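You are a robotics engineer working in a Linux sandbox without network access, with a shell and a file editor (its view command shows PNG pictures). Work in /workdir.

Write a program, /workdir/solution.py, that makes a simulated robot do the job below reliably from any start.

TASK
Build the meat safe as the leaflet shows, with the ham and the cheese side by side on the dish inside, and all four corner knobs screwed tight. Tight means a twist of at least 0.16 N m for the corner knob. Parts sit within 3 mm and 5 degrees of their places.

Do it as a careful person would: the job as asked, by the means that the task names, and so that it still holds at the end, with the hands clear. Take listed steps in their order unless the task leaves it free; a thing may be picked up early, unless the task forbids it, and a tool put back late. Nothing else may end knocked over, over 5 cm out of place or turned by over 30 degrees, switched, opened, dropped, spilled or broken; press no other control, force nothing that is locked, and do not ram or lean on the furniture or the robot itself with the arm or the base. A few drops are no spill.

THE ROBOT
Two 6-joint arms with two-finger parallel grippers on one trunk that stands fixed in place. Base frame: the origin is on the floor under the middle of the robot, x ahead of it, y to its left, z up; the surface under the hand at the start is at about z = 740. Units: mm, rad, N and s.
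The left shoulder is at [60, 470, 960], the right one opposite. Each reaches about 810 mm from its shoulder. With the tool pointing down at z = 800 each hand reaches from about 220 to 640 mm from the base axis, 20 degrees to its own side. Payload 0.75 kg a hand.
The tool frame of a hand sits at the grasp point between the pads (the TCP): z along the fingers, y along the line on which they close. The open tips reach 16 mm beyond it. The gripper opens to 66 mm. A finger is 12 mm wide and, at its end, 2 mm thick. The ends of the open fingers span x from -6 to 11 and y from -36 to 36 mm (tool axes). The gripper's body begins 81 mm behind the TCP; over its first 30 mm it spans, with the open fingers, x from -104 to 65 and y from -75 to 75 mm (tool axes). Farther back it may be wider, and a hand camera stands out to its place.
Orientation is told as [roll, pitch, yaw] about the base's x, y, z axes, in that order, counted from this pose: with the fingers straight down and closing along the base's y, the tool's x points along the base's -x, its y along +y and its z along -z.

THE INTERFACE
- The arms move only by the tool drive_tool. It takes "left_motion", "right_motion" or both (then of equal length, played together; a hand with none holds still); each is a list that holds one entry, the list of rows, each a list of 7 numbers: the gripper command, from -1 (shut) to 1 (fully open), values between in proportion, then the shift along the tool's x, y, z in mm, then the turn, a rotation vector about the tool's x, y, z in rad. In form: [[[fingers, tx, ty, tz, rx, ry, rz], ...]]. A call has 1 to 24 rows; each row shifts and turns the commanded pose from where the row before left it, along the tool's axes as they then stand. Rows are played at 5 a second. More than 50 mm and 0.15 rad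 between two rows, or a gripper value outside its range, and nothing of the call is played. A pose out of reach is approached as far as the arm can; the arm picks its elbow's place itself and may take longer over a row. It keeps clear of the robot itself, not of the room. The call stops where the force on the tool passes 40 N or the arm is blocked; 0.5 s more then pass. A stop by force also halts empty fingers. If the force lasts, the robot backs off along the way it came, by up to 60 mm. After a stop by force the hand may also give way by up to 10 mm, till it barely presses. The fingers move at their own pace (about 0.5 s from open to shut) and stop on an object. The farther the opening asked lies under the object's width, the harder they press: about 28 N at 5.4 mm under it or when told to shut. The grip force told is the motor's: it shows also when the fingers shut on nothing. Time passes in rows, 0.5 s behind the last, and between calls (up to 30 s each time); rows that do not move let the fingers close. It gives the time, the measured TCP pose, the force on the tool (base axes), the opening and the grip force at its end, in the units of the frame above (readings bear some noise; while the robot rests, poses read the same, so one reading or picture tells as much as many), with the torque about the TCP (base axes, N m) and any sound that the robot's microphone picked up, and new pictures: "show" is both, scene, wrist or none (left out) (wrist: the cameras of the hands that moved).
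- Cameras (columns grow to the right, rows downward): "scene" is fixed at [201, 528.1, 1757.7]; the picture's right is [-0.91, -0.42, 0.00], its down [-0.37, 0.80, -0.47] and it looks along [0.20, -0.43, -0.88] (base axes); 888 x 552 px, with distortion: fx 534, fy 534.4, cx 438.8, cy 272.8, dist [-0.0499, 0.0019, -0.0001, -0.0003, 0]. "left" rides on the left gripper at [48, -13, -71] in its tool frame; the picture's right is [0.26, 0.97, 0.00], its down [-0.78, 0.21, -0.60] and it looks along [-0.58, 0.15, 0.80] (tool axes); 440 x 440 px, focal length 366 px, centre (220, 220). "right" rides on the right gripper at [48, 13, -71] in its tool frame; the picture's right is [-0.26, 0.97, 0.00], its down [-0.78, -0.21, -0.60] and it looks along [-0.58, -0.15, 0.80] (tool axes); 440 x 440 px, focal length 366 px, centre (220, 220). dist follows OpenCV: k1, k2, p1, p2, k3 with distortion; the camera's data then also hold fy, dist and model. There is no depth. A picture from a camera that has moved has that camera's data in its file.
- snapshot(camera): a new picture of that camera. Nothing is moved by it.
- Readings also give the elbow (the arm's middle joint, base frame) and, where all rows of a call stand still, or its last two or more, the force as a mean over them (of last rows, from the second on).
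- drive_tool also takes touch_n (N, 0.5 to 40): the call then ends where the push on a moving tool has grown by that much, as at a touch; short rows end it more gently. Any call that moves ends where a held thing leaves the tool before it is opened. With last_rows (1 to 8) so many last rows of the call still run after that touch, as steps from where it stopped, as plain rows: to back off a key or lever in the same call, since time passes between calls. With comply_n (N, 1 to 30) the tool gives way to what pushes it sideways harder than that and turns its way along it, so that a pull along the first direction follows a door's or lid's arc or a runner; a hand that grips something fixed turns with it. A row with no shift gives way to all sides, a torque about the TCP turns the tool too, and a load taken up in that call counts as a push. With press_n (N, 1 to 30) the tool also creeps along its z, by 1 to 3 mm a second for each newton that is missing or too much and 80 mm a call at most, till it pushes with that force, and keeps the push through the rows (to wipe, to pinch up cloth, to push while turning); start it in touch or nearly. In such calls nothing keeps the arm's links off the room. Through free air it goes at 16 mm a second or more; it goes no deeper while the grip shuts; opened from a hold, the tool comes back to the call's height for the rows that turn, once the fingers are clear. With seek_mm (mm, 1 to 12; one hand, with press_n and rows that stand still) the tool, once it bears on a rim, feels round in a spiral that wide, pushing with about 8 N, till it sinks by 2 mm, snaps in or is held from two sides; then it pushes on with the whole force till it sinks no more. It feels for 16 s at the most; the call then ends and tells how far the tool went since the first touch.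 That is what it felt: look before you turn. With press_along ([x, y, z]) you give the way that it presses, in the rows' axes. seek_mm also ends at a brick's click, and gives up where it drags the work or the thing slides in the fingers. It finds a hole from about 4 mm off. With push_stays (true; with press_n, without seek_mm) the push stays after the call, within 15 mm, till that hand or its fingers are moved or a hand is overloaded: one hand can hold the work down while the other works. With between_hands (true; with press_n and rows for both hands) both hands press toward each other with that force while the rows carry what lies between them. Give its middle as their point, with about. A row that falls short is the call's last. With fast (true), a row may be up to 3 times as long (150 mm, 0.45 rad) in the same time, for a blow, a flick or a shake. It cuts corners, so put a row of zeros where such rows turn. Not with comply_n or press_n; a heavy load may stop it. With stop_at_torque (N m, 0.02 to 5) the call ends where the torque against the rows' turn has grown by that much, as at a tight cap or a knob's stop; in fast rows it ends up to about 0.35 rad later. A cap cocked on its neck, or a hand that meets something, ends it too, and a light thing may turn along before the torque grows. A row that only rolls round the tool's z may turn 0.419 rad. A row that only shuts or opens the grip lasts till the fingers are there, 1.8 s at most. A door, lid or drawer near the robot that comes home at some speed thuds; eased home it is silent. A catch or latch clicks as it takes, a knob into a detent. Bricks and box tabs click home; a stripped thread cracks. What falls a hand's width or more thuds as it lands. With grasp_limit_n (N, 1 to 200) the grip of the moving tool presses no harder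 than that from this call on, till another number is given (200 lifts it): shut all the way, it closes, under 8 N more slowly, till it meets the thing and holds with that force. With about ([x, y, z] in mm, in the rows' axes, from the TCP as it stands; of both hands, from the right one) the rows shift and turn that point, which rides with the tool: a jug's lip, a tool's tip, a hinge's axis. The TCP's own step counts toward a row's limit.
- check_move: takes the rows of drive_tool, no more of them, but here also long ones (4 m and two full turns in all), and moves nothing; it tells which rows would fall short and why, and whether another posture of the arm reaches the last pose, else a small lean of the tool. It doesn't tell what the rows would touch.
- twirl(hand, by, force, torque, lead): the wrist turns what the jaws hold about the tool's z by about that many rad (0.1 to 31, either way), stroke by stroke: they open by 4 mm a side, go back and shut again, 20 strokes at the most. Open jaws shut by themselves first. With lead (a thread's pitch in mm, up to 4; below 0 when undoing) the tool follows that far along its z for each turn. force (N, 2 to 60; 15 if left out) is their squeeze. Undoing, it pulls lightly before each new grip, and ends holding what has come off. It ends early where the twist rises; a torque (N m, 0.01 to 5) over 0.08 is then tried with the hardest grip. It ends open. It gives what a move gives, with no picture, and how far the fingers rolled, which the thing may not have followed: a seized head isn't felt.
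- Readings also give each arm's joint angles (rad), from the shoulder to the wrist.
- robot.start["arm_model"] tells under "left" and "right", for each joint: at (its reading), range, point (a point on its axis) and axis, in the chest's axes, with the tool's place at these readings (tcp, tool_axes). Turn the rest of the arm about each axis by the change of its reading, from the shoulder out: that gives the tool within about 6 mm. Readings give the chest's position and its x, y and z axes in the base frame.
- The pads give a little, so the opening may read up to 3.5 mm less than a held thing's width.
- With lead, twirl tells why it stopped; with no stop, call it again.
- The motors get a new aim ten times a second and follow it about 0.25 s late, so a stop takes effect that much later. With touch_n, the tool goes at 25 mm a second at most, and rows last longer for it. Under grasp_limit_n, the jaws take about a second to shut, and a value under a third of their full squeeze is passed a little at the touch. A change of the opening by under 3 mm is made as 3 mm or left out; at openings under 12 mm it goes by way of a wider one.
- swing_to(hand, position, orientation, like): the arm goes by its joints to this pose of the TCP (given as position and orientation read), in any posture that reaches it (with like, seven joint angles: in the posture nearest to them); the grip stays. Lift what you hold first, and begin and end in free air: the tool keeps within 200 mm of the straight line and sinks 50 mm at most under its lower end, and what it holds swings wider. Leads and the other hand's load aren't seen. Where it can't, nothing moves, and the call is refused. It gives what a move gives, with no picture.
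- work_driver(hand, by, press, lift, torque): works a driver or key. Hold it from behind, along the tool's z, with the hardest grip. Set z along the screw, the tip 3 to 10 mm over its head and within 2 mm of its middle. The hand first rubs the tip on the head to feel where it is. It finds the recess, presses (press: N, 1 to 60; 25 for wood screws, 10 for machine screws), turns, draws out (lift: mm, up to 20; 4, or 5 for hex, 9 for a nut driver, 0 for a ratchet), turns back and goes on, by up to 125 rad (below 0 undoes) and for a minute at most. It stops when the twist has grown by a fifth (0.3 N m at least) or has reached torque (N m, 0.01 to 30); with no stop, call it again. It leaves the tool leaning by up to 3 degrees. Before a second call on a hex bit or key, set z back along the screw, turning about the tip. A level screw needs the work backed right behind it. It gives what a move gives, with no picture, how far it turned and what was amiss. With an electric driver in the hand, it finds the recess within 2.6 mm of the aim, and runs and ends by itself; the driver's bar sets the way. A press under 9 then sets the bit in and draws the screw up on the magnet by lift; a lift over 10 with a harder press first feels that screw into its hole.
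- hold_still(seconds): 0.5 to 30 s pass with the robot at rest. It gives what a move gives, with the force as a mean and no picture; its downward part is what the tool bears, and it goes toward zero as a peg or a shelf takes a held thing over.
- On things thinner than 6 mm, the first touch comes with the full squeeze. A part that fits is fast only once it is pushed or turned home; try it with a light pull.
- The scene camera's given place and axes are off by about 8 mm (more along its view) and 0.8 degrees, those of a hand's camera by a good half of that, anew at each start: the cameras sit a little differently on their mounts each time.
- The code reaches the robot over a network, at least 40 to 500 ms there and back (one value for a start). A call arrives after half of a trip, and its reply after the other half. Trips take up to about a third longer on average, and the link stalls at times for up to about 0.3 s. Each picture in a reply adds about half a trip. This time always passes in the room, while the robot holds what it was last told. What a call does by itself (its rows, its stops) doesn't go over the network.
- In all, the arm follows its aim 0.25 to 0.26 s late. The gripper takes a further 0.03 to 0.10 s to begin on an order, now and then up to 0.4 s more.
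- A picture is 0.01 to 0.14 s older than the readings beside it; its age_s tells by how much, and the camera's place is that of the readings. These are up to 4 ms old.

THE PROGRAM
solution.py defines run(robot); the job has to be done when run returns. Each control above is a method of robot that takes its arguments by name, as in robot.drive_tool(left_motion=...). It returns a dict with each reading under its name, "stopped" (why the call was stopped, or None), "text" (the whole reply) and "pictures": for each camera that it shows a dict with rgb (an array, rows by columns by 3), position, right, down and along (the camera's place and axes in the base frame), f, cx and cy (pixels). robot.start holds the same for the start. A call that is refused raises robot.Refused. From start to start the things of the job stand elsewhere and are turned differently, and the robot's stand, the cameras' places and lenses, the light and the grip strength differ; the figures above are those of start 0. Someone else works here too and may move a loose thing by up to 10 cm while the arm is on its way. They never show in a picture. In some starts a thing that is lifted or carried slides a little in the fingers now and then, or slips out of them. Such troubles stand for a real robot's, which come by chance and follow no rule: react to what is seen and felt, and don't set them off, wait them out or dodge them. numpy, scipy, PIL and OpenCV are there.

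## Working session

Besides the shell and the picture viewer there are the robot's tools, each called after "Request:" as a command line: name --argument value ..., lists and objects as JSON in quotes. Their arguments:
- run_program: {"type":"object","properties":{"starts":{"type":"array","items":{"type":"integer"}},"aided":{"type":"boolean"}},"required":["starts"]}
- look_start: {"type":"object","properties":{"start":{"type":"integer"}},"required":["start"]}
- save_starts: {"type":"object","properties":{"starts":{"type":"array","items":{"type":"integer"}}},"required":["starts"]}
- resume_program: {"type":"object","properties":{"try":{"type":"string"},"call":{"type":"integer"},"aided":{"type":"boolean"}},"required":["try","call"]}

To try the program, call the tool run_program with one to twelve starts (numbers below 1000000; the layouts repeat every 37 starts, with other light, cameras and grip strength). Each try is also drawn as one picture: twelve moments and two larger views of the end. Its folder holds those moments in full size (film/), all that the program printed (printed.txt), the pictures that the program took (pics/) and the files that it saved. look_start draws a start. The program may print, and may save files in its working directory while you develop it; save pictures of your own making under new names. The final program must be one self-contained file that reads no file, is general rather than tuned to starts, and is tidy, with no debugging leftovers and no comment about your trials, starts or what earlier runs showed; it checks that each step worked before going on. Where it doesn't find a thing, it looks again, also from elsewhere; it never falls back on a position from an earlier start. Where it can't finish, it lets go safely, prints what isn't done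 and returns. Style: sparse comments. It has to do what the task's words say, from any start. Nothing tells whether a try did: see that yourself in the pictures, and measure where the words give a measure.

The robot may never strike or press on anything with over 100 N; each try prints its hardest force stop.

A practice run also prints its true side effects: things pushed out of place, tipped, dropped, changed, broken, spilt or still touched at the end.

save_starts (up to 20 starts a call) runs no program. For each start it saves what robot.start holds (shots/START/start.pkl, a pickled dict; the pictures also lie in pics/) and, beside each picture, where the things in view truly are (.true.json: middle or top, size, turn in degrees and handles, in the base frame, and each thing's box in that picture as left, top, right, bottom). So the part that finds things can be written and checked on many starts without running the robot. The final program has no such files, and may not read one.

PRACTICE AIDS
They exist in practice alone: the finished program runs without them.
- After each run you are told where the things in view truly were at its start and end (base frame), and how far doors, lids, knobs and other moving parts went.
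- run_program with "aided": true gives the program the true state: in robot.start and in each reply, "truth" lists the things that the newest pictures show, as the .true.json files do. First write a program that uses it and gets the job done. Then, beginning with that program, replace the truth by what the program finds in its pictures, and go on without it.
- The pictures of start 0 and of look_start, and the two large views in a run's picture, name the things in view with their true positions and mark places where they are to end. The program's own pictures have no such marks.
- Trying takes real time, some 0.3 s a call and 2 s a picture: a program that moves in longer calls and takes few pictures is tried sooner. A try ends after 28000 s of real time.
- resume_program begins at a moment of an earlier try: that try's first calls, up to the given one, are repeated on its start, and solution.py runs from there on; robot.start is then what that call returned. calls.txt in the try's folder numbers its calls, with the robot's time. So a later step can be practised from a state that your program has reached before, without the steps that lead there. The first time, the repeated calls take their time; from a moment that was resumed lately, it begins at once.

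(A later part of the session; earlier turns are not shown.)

Request:
run_program --starts '[9,22,15,17]'

```text
start 9: the program ran to its end; ended at 1796 s after 1080 calls; force stops 0; side effects: none; picture: runs/030_start9/film.png
truly, at the start (base frame, mm): safe base middle [479.0, -91.0, 754.0], turned -85.0 degrees; larder dish middle [663.0, -66.0, 749.0], turned 99.0 degrees; piece of ham middle [612.0, -271.0, 759.0], turned 96.0 degrees; small cheese middle [610.0, -367.0, 758.0], turned -3.0 degrees; corner post middle [388.0, 97.0, 829.0], turned -92.0 degrees; corner post middle [448.0, 96.0, 829.0], turned 178.0 degrees; corner post middle [508.0, 94.0, 829.0], turned -92.0 degrees; corner post middle [568.0, 93.0, 829.0], turned -2.0 degrees; long mesh panel middle [484.0, 326.0, 810.0], turned -17.0 degrees; short mesh panel middle [470.0, 280.0, 810.0], turned -17.0 degrees; long mesh panel middle [456.0, 234.0, 810.0], turned -17.0 degrees; short mesh panel middle [443.0, 188.0, 810.0], turned -17.0 degrees; top frame middle [448.0, -369.0, 746.0], turned -83.0 degrees; mesh lid middle [679.0, -573.0, 759.0], turned -78.0 degrees; corner knob middle [381.0, -529.0, 750.0], turned 66.0 degrees; corner knob middle [527.0, -666.0, 750.0], turned 56.0 degrees
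truly, at the end (base frame, mm): safe base middle [479.0, -91.0, 754.0], turned -85.0 degrees; larder dish middle [480.0, -87.0, 776.0], turned 95.0 degrees; piece of ham middle [478.0, -55.0, 791.0], turned 94.0 degrees; small cheese middle [610.0, -367.0, 758.0], turned -3.0 degrees; corner post middle [388.0, 97.0, 829.0], turned -92.0 degrees; corner post middle [448.0, 96.0, 829.0], turned 178.0 degrees; corner post middle [508.0, 94.0, 829.0], turned -92.0 degrees; corner post middle [568.0, 93.0, 829.0], turned -2.0 degrees; long mesh panel middle [484.0, 326.0, 810.0], turned -17.0 degrees; short mesh panel middle [470.0, 280.0, 810.0], turned -17.0 degrees; long mesh panel middle [456.0, 234.0, 810.0], turned -17.0 degrees; short mesh panel middle [443.0, 188.0, 810.0], turned -17.0 degrees; top frame middle [448.0, -369.0, 746.0], turned -83.0 degrees; mesh lid middle [679.0, -573.0, 759.0], turned -78.0 degrees; corner knob middle [381.0, -529.0, 750.0], turned 66.0 degrees; corner knob middle [527.0, -666.0, 750.0], turned 56.0 degrees
FAILED ('set_ham',) the ham is not in its place

start 22: the program ran to its end; ended at 2197 s after 1402 calls; force stops 0; side effects: none; picture: runs/030_start22/film.png
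truly, at the start (base frame, mm): safe base middle [376.0, 104.0, 754.0], turned -93.0 degrees; larder dish middle [554.0, 130.0, 749.0], turned -92.0 degrees; piece of ham middle [568.0, -63.0, 759.0], turned -93.0 degrees; small cheese middle [546.0, -204.0, 758.0], turned 2.0 degrees; corner post middle [415.0, 292.0, 829.0], turned -90.0 degrees; corner post middle [475.0, 293.0, 829.0], turned -180.0 degrees; corner post middle [535.0, 293.0, 829.0], turned -90.0 degrees; corner post middle [595.0, 293.0, 829.0], turned 0.0 degrees; long mesh panel middle [484.0, 542.0, 810.0], turned -4.0 degrees; short mesh panel middle [480.0, 494.0, 810.0], turned -4.0 degrees; long mesh panel middle [477.0, 446.0, 810.0], turned -4.0 degrees; short mesh panel middle [474.0, 398.0, 810.0], turned -4.0 degrees; top frame middle [391.0, -168.0, 746.0], turned -93.0 degrees; mesh lid middle [643.0, -363.0, 759.0], turned 81.0 degrees; corner knob middle [382.0, -337.0, 750.0], turned 169.0 degrees; corner knob middle [330.0, -494.0, 750.0], turned -124.0 degrees
truly, at the end (base frame, mm): safe base middle [376.0, 104.0, 754.0], turned -93.0 degrees; larder dish middle [376.0, 104.0, 774.0], turned 87.0 degrees; piece of ham middle [379.0, 139.0, 788.0], turned -92.0 degrees; small cheese middle [375.0, 68.0, 787.0], turned -7.0 degrees; corner post middle [443.0, 3.0, 834.0], turned 85.0 degrees; corner post middle [299.0, 11.0, 834.0], turned -6.0 degrees; corner post middle [310.0, 205.0, 834.0], turned -96.0 degrees; long mesh panel middle [305.0, 109.0, 831.0], turned -93.0 degrees; short mesh panel middle [382.0, 201.0, 831.0], turned -3.0 degrees; long mesh panel middle [448.0, 100.0, 831.0], turned -93.0 degrees; short mesh panel middle [371.0, 7.0, 831.0], turned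 -3.0 degrees; top frame middle [377.0, 105.0, 900.0], turned 87.0 degrees; mesh lid middle [376.0, 104.0, 918.0], turned 87.0 degrees; corner knob middle [299.0, 11.0, 916.0], turned 104.0 degrees; corner knob middle [443.0, 3.0, 917.0], turned 171.0 degrees; corner knob middle [310.0, 205.0, 916.0], turned -131.0 degrees
DONE calls 1402

start 15: the program ran to its end; ended at 2247 s after 1400 calls; force stops 0; side effects: none; picture: runs/030_start15/film.png
truly, at the start (base frame, mm): safe base middle [413.0, 53.0, 754.0], turned -96.0 degrees; larder dish middle [635.0, 75.0, 749.0], turned -98.0 degrees; piece of ham middle [666.0, -100.0, 759.0], turned 130.0 degrees; small cheese middle [623.0, -212.0, 758.0], turned -103.0 degrees; corner post middle [383.0, 231.0, 829.0], turned -86.0 degrees; corner post middle [443.0, 235.0, 829.0], turned -176.0 degrees; corner post middle [503.0, 239.0, 829.0], turned -86.0 degrees; corner post middle [563.0, 243.0, 829.0], turned 4.0 degrees; long mesh panel middle [466.0, 458.0, 810.0], turned -25.0 degrees; short mesh panel middle [445.0, 414.0, 810.0], turned -25.0 degrees; long mesh panel middle [425.0, 371.0, 810.0], turned -25.0 degrees; short mesh panel middle [404.0, 327.0, 810.0], turned -25.0 degrees; top frame middle [453.0, -225.0, 746.0], turned -89.0 degrees; mesh lid middle [782.0, -327.0, 759.0], turned -113.0 degrees; corner knob middle [372.0, -444.0, 750.0], turned -49.0 degrees; corner knob middle [471.0, -454.0, 750.0], turned -114.0 degrees
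truly, at the end (base frame, mm): safe base middle [413.0, 53.0, 754.0], turned -96.0 degrees; larder dish middle [414.0, 52.0, 774.0], turned -96.0 degrees; piece of ham middle [417.0, 86.0, 788.0], turned 84.0 degrees; small cheese middle [410.0, 18.0, 787.0], turned -54.0 degrees; corner post middle [475.0, -51.0, 834.0], turned 81.0 degrees; corner post middle [495.0, 142.0, 834.0], turned 172.0 degrees; corner post middle [332.0, -37.0, 834.0], turned -9.0 degrees; corner post middle [352.0, 156.0, 834.0], turned -96.0 degrees; long mesh panel middle [342.0, 59.0, 831.0], turned -96.0 degrees; short mesh panel middle [404.0, -44.0, 831.0], turned 175.0 degrees; long mesh panel middle [485.0, 45.0, 831.0], turned 85.0 degrees; short mesh panel middle [424.0, 149.0, 831.0], turned 175.0 degrees; top frame middle [413.0, 52.0, 900.0], turned 84.0 degrees; mesh lid middle [414.0, 52.0, 918.0], turned -96.0 degrees; corner knob middle [475.0, -51.0, 916.0], turned 55.0 degrees; corner knob middle [332.0, -37.0, 917.0], turned -27.0 degrees
DONE calls 1400

start 17: the program ran to its end; ended at 428 s after 222 calls; force stops 0; side effects: none; picture: runs/030_start17/film.png
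truly, at the start (base frame, mm): safe base middle [431.0, 105.0, 754.0], turned -83.0 degrees; larder dish middle [629.0, 106.0, 749.0], turned -87.0 degrees; piece of ham middle [662.0, -39.0, 759.0], turned 16.0 degrees; small cheese middle [571.0, -80.0, 758.0], turned -86.0 degrees; corner post middle [455.0, 300.0, 829.0], turned -87.0 degrees; corner post middle [515.0, 303.0, 829.0], turned -177.0 degrees; corner post middle [575.0, 306.0, 829.0], turned -87.0 degrees; corner post middle [635.0, 309.0, 829.0], turned 3.0 degrees; long mesh panel middle [491.0, 538.0, 810.0], turned -4.0 degrees; short mesh panel middle [488.0, 490.0, 810.0], turned -4.0 degrees; long mesh panel middle [484.0, 442.0, 810.0], turned -4.0 degrees; short mesh panel middle [480.0, 394.0, 810.0], turned -4.0 degrees; top frame middle [422.0, -167.0, 746.0], turned -96.0 degrees; mesh lid middle [708.0, -283.0, 759.0], turned -110.0 degrees; corner knob middle [440.0, -382.0, 750.0], turned 160.0 degrees; corner knob middle [411.0, -457.0, 750.0], turned -32.0 degrees
truly, at the end (base frame, mm): safe base middle [431.0, 105.0, 754.0], turned -84.0 degrees; larder dish middle [430.0, 105.0, 774.0], turned 96.0 degrees; piece of ham middle [662.0, -39.0, 759.0], turned 16.0 degrees; small cheese middle [571.0, -80.0, 758.0], turned -86.0 degrees; corner post middle [455.0, 300.0, 829.0], turned -87.0 degrees; corner post middle [515.0, 303.0, 829.0], turned -177.0 degrees; corner post middle [575.0, 306.0, 829.0], turned -87.0 degrees; corner post middle [635.0, 309.0, 829.0], turned 3.0 degrees; long mesh panel middle [491.0, 538.0, 810.0], turned -4.0 degrees; short mesh panel middle [488.0, 490.0, 810.0], turned -4.0 degrees; long mesh panel middle [484.0, 442.0, 810.0], turned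 -4.0 degrees; short mesh panel middle [480.0, 394.0, 810.0], turned -4.0 degrees; top frame middle [422.0, -167.0, 746.0], turned -96.0 degrees; mesh lid middle [708.0, -283.0, 759.0], turned -110.0 degrees; post block middle [545.0, 305.0, 752.0], turned -87.0 degrees; meat safe leaflet middle [825.0, 56.0, 873.0], turned -90.0 degrees
FAILED ('set_ham',) the ham is out of reach
```

```bash
cd /workdir; ls; ls runs | tail -20; wc -l src/*.py; cat mk.sh; cat src/dev.py; cat exp6.py
```

```text
a1.py
a2.py
a3.py
a4.py
b1.py
b2.py
b3.py
b4.py
b5.py
b6.py
c1.py
c2.py
cal1.pkl
cal1.py
cal2.py
cal3.py
cal4.py
d1.py
d2.py
d3.py
d4.py
d5.py
ev.py
exp1.py
exp10.py
exp11.py
exp2.py
exp3.py
exp4.py
exp5.py
exp6.py
exp7.py
exp8.py
exp9.py
fr1.py
kin0.py
lay.py
lib0.py
m1.py
m2.py
m3.py
m4.py
m5.py
mk.sh
montage.py
o1.txt
o2.txt
off.py
pics
pl1.py
plot.py
runs
s1.py
s2.py
shots
solution.py
src
src_bak1
src_bak2
src_bak3
start0
sub.py
t1.py
t2.py
t3.py
t4.py
t5.py
v
vw.py
017_start30
018_start25
018_start9
019_start25
019_start3
019_start30
020_start25
021_start25
022_start25
023_start25
024_start25
025_start25
026_start25
027_start25
028_start25
029_start25
030_start15
030_start17
030_start22
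030_start9
  132 src/10_math.py
  195 src/20_arm.py
  321 src/30_vision.py
  184 src/40_parts.py
   59 src/50_calib.py
  142 src/60_rig.py
  164 src/70_survey.py
  123 src/75_plan.py
  272 src/80_handle.py
  162 src/85_job.py
   73 src/dev.py
 1827 total
#!/bin/bash
cd /workdir; cat src/[1-9]*.py src/dev.py $1 > solution.py; python3 -c "import ast;ast.parse(open('solution.py').read())"


# ---------------------------------------------------------------- dev
import pickle, time, os, io, sys, traceback
np.set_printoptions(suppress=True, precision=2, linewidth=170)
LOG = open('log.txt', 'w')
def note(*a, **k): print(*a, **k, file=LOG, flush=True)
def deg(T): return untwist(T) * (1, 1, 1, 57.3, 57.3, 57.3)
VIEWS = []
CALLS = [0]
LAST = {}
_call = Rig.call
def call(self, control, **a):
    r = _call(self, control, **a)
    CALLS[0] += 1
    LAST['reply'] = r
    if r.get('stopped'): note('   STOP', CALLS[0], control, r['stopped'])
    return r
Rig.call = call
_look = Rig.look
def look(self, arm):
    v = _look(self, arm)
    names = [f.name for f in traceback.extract_stack()[:-1] if f.name not in ('observe', 'run', '<module>', 'wrapped')]
    VIEWS.append(dict(rgb=v.rgb, T=v.T, side=arm.side, q=arm.q.copy(), tag='/'.join(names[-2:]), call=CALLS[0], truth=LAST['reply'].get('truth'),
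                      hands=[(a.tool(), a.width) for a in self.arms], mount=arm.mount, errors=arm.errors.copy(), blockers=v.blockers,
                      things=[(t.name, t.shape.solid[0, 0, 4], t.T.copy()) for t in self.world]))
    v.index = len(VIEWS) - 1
    return v
Rig.look = look
SERVO = []
_follow = Arm.follow
def follow(self, way, rest=0, free=True):
    rec = dict(side=self.side, q0=self.q.copy(), cmd0=self.cmd.copy(), way=np.array(way), rest=rest, free=free, held=self.held and self.held.name, synced=self.synced, bias=self.bias.copy(), band=self.band.copy(),
               who=traceback.extract_stack()[-2].name, call=CALLS[0])
    _follow(self, way, rest, free)
    SERVO.append(dict(rec, q=self.q.copy(), cmd=self.cmd.copy(), force=self.force.copy()))
Arm.follow = follow
def dump():
    pickle.dump(SERVO, open('servo.pkl', 'wb'))
    pickle.dump(VIEWS, open('views.pkl', 'wb'))
def show(T): return f"{T[:3,3].round(1)} yaw {np.degrees(yaw_of(T)):.1f} lean {np.degrees(lean_of(T)):.1f}"
class _P(pickle.Pickler):
    def persistent_id(self, o):
        if isinstance(o, type) and globals().get(o.__name__) is o: return o.__name__
        if o is LAST.get('robot'): return 'ROBOT'
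class _U(pickle.Unpickler):
    def persistent_load(self, k): return LAST.get('robot') if k == 'ROBOT' else globals()[k]
def save(job, name):
    _P(open(f'ck_{name}.pkl', 'wb')).dump((job, CALLS[0])); note(f'CHECKPOINT {name} call {CALLS[0]} cpu {time.process_time():.0f}')
def restore(path):
    LAST['robot0'] = type('R', (), dict(start=pickle.load(open('/workdir/shots/0/start.pkl', 'rb'))))
    job, CALLS[0] = _U(open(path, 'rb')).load()
    for k, v in Job(LAST['robot0']).__dict__.items(): job.__dict__.setdefault(k, v)
    for name in ('dish', 'ham', 'cheese', 'frame', 'lid'): getattr(job, name).shape = globals()[name + '_shape']()
    for k in job.knobs: k.shape = knob_shape()
    for t in job.world:
        t.shape.__dict__.setdefault('wobble', 1.0); t.shape.foot = (t.shape.solid[:, 2, 4] - t.shape.solid[:, 2, 3]).max()
    return job

def steps(robot, todo, ck=None):
    LAST['robot'] = robot
    job = restore(ck) if ck else Job(robot)
    try:
        for step in todo:
            getattr(job, step[0])(*step[1:])
            save(job, '_'.join(map(str, step)))
        for arm in job.arms: job.park(arm)
        print('DONE calls', CALLS[0])
    except Failed as e: print('FAILED', step, e); note('FAILED', e); traceback.print_exc(file=LOG); LOG.flush()
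    finally:
        dump()
ALL = [('survey',), ('set_dish',), ('set_ham',), ('set_cheese',), ('set_post', 2), ('set_post', 3), ('set_post', 1), ('set_post', 0),
       ('set_panel', 3), ('set_panel', 2), ('set_panel', 0), ('set_panel', 1), ('set_frame',), ('set_knob', 3), ('set_knob', 2), ('set_knob', 0), ('set_knob', 1), ('set_lid',)]

def run(robot):
    steps(robot, ALL)
```

```bash
cd /workdir; cat src/10_math.py src/20_arm.py
```

```text
"""Builds the meat safe with both arms. Units: mm, rad, N; poses are 4x4 matrices."""
import collections
import itertools

import cv2
import numpy as np
from scipy.optimize import least_squares
from scipy.spatial.transform import Rotation

inv = np.linalg.inv
norm = np.linalg.norm
rad = np.radians
TABLE = 740.0
DOWN = np.diag([-1.0, 1.0, -1.0])


class Failed(Exception):
    """A step could not be done."""


class Again(Failed):
    """A step went wrong in a way that another go may mend; lost is a thing that has to be looked for."""

    def __init__(self, what, lost=None):
        super().__init__(what)
        self.lost = lost


# ---------------------------------------------------------------- geometry

def rot_x(a):
    c, s = np.cos(a), np.sin(a)
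    return np.array([[1, 0, 0], [0, c, -s], [0, s, c]])


def rot_y(a):
    c, s = np.cos(a), np.sin(a)
    return np.array([[c, 0, s], [0, 1, 0], [-s, 0, c]])


def rot_z(a):
    c, s = np.cos(a), np.sin(a)
    return np.array([[c, -s, 0], [s, c, 0], [0, 0, 1]])


def pose(p=(0, 0, 0), R=None):
    T = np.eye(4)
    T[:3, 3] = p
    if R is not None:
        T[:3, :3] = R
    return T


def flat(x, y, z, yaw=0.0):
    return pose((x, y, z), rot_z(yaw))


def twist(v):
    return pose(v[:3], cv2.Rodrigues(np.array(v[3:6], float))[0])


def untwist(T):
    return np.r_[T[:3, 3], Rotation.from_matrix(T[:3, :3]).as_rotvec()]


def apply(T, points):
    return np.asarray(points, float) @ T[:3, :3].T + T[:3, 3]


def shifted(T, d):
    return pose(T[:3, 3] + d, T[:3, :3])


def raised(T, dz):
    return shifted(T, (0, 0, dz))


def blend(A, B, t):
    turn = untwist(inv(A) @ B)[3:]
    return pose(A[:3, 3] * (1 - t) + B[:3, 3] * t, A[:3, :3] @ cv2.Rodrigues(turn * t)[0])


def wrap(a, period=2 * np.pi):
    return (a + period / 2) % period - period / 2


def yaw_of(T):
    return np.arctan2(T[1, 0], T[0, 0])


def lean_of(T):
    return np.arccos(np.clip(T[2, 2], -1, 1))


def hand(p, yaw=0.0, tilt=0.0, roll=0.0):
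    """Tool pose: fingers down, then tipped by tilt toward the heading yaw."""
    return pose(p, rot_z(yaw) @ rot_y(-tilt) @ rot_x(roll) @ DOWN)


def boxes(*corners):
    """Boxes given by their low and high corners, each as a 3x5 array of axes, middle and half sizes."""
    return np.array([np.c_[np.eye(3), np.add(a, b) / 2, np.abs(np.subtract(b, a)) / 2] for a, b in corners]).reshape(-1, 3, 5)


def moved(T, B):
    out = np.concatenate([T[:3, :3] @ B[:, :, :4], B[:, :, 4:]], axis=2)
    out[:, :, 3] += T[:3, 3]
    return out


def gap(A, B, enough=60.0):
    """The least separation of any box of A from any of B; below zero where they overlap."""
    d = B[None, :, :, 3] - A[:, None, :, 3]
    rough = (np.abs(np.einsum("abi,bij->abj", d, B[:, :, :3])) - B[:, :, 4]).max(2) - norm(A[:, :, 4], axis=1)[:, None]
    i, j = np.nonzero(rough < enough)
    if not len(i):
        return enough
    a, b = A[i], B[j]
    u, v = a[:, :, :3].transpose(0, 2, 1), b[:, :, :3].transpose(0, 2, 1)
    axes = np.concatenate([u, v, np.cross(u[:, :, None], v[:, None]).reshape(-1, 9, 3) + 1e-9], axis=1)
    axes /= norm(axes, axis=2, keepdims=True)
    apart = np.abs(axes @ d[i, j][..., None]) - np.abs(axes @ a[:, :, :3]) @ a[:, :, 4:] - np.abs(axes @ b[:, :, :3]) @ b[:, :, 4:]
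    return min(enough, apart.max(1).min())


def hidden(points, eye, B):
    """Which points the boxes hide from the eye."""
    start = np.einsum("pbi,bij->pbj", points[:, None] - B[:, :, 3], B[:, :, :3])
    ray = np.einsum("bi,bij->bj", eye - B[:, :, 3], B[:, :, :3]) - start + 1e-9
    a, b = (0.35 - B[:, :, 4] - start) / ray, (B[:, :, 4] - 0.35 - start) / ray
    enter, leave = np.minimum(a, b).max(2), np.maximum(a, b).min(2)
    return ((enter < leave) & (leave > 0) & (enter < 1)).any(1)


# ---------------------------------------------------------------- arms

UPPER = np.array([59.55, 0.0, 300.0])
FOREARM = 300.0
TOOL = 199.8
OPEN = 66.0
LOW = np.array([-3.0, -1.7, 0.52, -2.9, 0.22, -2.99])
HIGH = np.array([3.0, 1.21, 3.0, 2.9, 2.14, 2.99])
SOFTNESS = np.array([0, 18, 33, 42, 40, 0]) * 1e-6
FINGER = boxes(((-7.5, 0, 16), (8.5, 4.5, 9)), ((-10.5, 0, 9), (10.5, 9, -3)), ((-15, 0, -3), (15, 15, -20)),
               ((-20, 0, -20), (20, 23, -40)), ((-25, 0, -40), (25, 31, -62)))
GRIPPER = boxes(((-22, -75, -60), (22, 75, -105)), ((35, -33, -62), (66, 33, -97)), ((-105, -25, -86), (-45, 25, -142)),
                ((-60, -34, -81), (50, 34, -135)), ((-34, -34, -135), (34, 34, -225)))
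LIMB = boxes(((-32, -32, -20), (32, 32, FOREARM + 20)))


def fingers(opening):
    one = moved(pose((0, opening / 2, 0)), FINGER)
    return np.concatenate([one, moved(pose(R=np.diag([1.0, -1.0, 1.0])), one)])


class Arm:
    """One arm: its calibrated kinematics, and motion that allows for sag and joint friction."""

    def __init__(self, rig, side):
        self.rig, self.side = rig, side
        model = rig.robot.start["arm_model"][side]
        self.shoulder = np.add(model["point"][1], (0, 0, round(rig.robot.start["chest position"][2])))
        self.sign = np.sign(model["axis"][0][2])
        self.read(rig.robot.start)
        picture = rig.robot.start["pictures"][side]
        self.nominal_mount = inv(self.forward(self.q)) @ camera_pose(picture)
        self.calibrate(np.zeros(17))
        self.bias = np.array([0, -8, 0, 0, 1, 0]) * 1e-3
        self.band = np.array([5, 11, 8.5, 3, 3, 5]) * 1e-3
        self.cmd = self.q + self.sag(self.q)
        self.synced = False
        self.opening = OPEN
        self.held = None
        self.reserved = boxes()

    def calibrate(self, v):
        """v: joint offsets (6), camera mount error (6), shift (3) and tilt (2) of the arm's foot."""
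        self.errors = v
        self.mount = self.nominal_mount @ twist(v[6:12])
        self.root = pose(self.shoulder) @ twist(np.r_[v[12:17], 0]) @ pose(-self.shoulder)
        self.unroot = inv(self.root)

    def links(self, q):
        A = rot_z(self.sign * q[0]) @ rot_y(q[1])
        B = A @ rot_y(q[2])
        R = B @ rot_z(self.sign * q[3]) @ rot_y(q[4]) @ rot_z(self.sign * q[5])
        elbow = self.shoulder + A @ UPPER
        wrist = elbow + B[:, 2] * FOREARM
        return pose(elbow, B), pose(wrist + R[:, 2] * TOOL, R)

    def forward(self, q):
        return self.links(q)[1]

    def body(self, q=None, opening=None, load=None):
        """Boxes round forearm, gripper and fingers, and round a load given in the tool's axes."""
        forearm, T = (self.root @ link for link in self.links((self.q if q is None else q) + self.errors[:6]))
        parts = [GRIPPER, fingers(self.width if opening is None else opening)] + ([] if load is None else [load])
        return np.concatenate([moved(forearm, LIMB), moved(T, np.concatenate(parts))])

    def inverse(self, T):
        w = T[:3, 3] - TOOL * T[:3, 2] - self.shoulder
        upper, kink = norm(UPPER), np.arctan2(UPPER[0], UPPER[2])
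        c = (w @ w - upper ** 2 - FOREARM ** 2) / (2 * upper * FOREARM)
        if abs(c) >= 1:
            return None
        bend, waist = np.arccos(c), np.arctan2(w[1], w[0])
        lift = np.arctan2(norm(w[:2]), w[2]) - np.arctan2(FOREARM * np.sin(bend), upper + FOREARM * c)
        M = (rot_z(waist) @ rot_y(lift + bend)).T @ T[:3, :3]
        return np.array([self.sign * waist, lift - kink, bend + kink, self.sign * np.arctan2(M[1, 2], M[0, 2]),
                         np.arccos(np.clip(M[2, 2], -1, 1)), self.sign * np.arctan2(M[2, 1], -M[2, 0])])

    def tool(self, q=None):
        """Where the TCP truly is at the readings q."""
        return self.root @ self.forward((self.q if q is None else q) + self.errors[:6])

    def joints(self, T, margin=0.0):
        """The readings at which the TCP truly is at T, or None if out of reach."""
        q = self.inverse(self.unroot @ T)
        if q is None:
            return None
        q = q - self.errors[:6]
        room = margin * np.array([0, 0.2, 1, 1, 1, 0.7])
        return q if np.all(q > LOW + room) and np.all(q < HIGH - room) else None

    def read(self, reply):
        side = self.side
        q = np.array(reply[side + "_joint angles"])[[0, 1, 3, 4, 5, 6]]
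        told = pose(reply[side + "_position"], Rotation.from_euler("xyz", reply[side + "_orientation"]).as_matrix() @ DOWN)
        here = self.forward(q)
        weight = np.array([14, 14, 14, 2500, 2500, 2500])
        J = np.array([untwist(inv(here) @ self.forward(q + 1e-5 * e)) / 1e-5 * weight for e in np.eye(6)]).T
        self.q = q + np.linalg.solve(J.T @ J + 2500 ** 2 * np.eye(6), J.T @ (untwist(inv(here) @ told) * weight))
        self.width = reply[side + "_grip_width"]
        self.force = np.array(reply[side + "_wrist_force"])
        self.twist = reply[side + "_moment"][2]

    def jacobian(self, q):
        return np.array([self.forward(q + 1e-4 * e)[:3, 3] for e in np.eye(6)] - self.forward(q)[:3, 3]).T / 1e-4

    def sag(self, q):
        """How far the command has to lie beyond q to bear the arm's weight."""
        return self.bias + self.jacobian(q)[2] * SOFTNESS

    def lose_sync(self):
        self.cmd, self.synced = self.q + self.sag(self.q), False

    def sync(self):
        """In free air, makes the commanded pose known again."""
        if not self.synced:
            self.swing(self.q)

    def swing(self, q):
        cmd = q + self.sag(q)
        T = self.forward(cmd)
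        angles = Rotation.from_matrix(T[:3, :3] @ DOWN).as_euler("xyz")
        self.rig.call("swing_to", hand=self.side, position=T[:3, 3].tolist(), orientation=angles.tolist(),
                      like=np.insert(cmd, 2, 0).tolist())
        self.cmd, self.synced = cmd, True

    def drive(self, steps, **options):
        rows = [[2 * self.opening / OPEN - 1, *map(float, step)] for step in steps]
        for k in range(0, len(rows), 24):
            reply = self.rig.call("drive_tool", **{self.side + "_motion": [rows[k:k + 24]]}, **options)
            if reply["stopped"]:
                self.lose_sync()
                raise Again(f"{self.side} arm stopped: {reply['stopped']}")

    def play(self, cmds, rest=0):
        """Drives through the commanded joint angles cmds, one row each."""
        steps, T = [], self.forward(self.cmd)
        for cmd in cmds:
            goal = self.forward(cmd)
            step = untwist(inv(T) @ goal)
            parts = int(max(norm(step[:3]) / 49, norm(step[3:]) / 0.148)) + 1
            way = [blend(T, goal, k / parts) for k in range(parts + 1)]
            steps += [untwist(inv(a) @ b) for a, b in zip(way, way[1:])]
            T, self.cmd = goal, cmd
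        self.drive(steps + [[0] * 6] * rest)

    def roll(self, turn, rest=0):
        """Turns the tool about its own z, by the last joint alone."""
        count = int(abs(turn) / 0.41) + 1
        self.cmd = self.cmd + (0, 0, 0, 0, 0, self.sign * turn)
        self.drive([[0, 0, 0, 0, 0, turn / count]] * count + [[0] * 6] * rest)

    def line(self, q, goal, step):
        """Joint angles along the straight way from q to the pose goal; None if the way leaves the arm's reach."""
        start = self.tool(q)
        gap = untwist(inv(start) @ goal)
        count = int(max(norm(gap[:3]) / step, norm(gap[3:]) / min(0.13, step / 150))) + 1
        way = [self.joints(blend(start, goal, k / count), -0.04) for k in range(1, count + 1)]
        if any(w is None for w in way) or np.abs(np.diff([q] + way, axis=0)).max() > 0.4:
            return None
        return way

    def follow(self, way, rest=0, free=True):
        """Goes through the joint angles of way, leading each joint by its friction, which it learns in free air."""
        cmds, last = [], self.q
        lead = np.clip(self.cmd - self.q - self.sag(self.q), -self.band, self.band)
        for q in way:
            lead = np.clip(lead + 4 * (q - last), -self.band, self.band)
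            cmds.append(q + self.sag(q) + lead)
            last = q
        self.play(cmds, rest)
        if free and self.synced and last[2] > LOW[2] + 0.08 and norm(self.tool()[:3, 3] - self.tool(last)[:3, 3]) < 14:
            miss = np.clip(last - self.q, -0.01, 0.01) * (np.abs(lead) > 0.95 * self.band)
            self.bias = self.bias + 0.2 * miss
            self.band = np.clip(self.band + 0.06 * miss * np.sign(lead), 0.001, 0.03)

    def move(self, *goals, step=25.0, rest=0, free=True):
        """Straight moves, step mm a row."""
        way = [self.q]
        for goal in goals:
            part = self.line(way[-1], goal, step)
            if part is None:
                raise Again(f"the {self.side} arm cannot reach {goal[:3, 3].round()}")
            way += part
        self.follow(way[1:], rest, free)

    def jaws(self, opening, force=200, rest=2):
        self.opening = float(np.clip(opening, 0, OPEN))
        self.drive([[0] * 6] * rest, grasp_limit_n=force)


def camera_pose(picture):
    u, _, vt = np.linalg.svd(np.array([picture["right"], picture["down"], picture["along"]], float).T)
    return pose(picture["position"], u @ vt)
```

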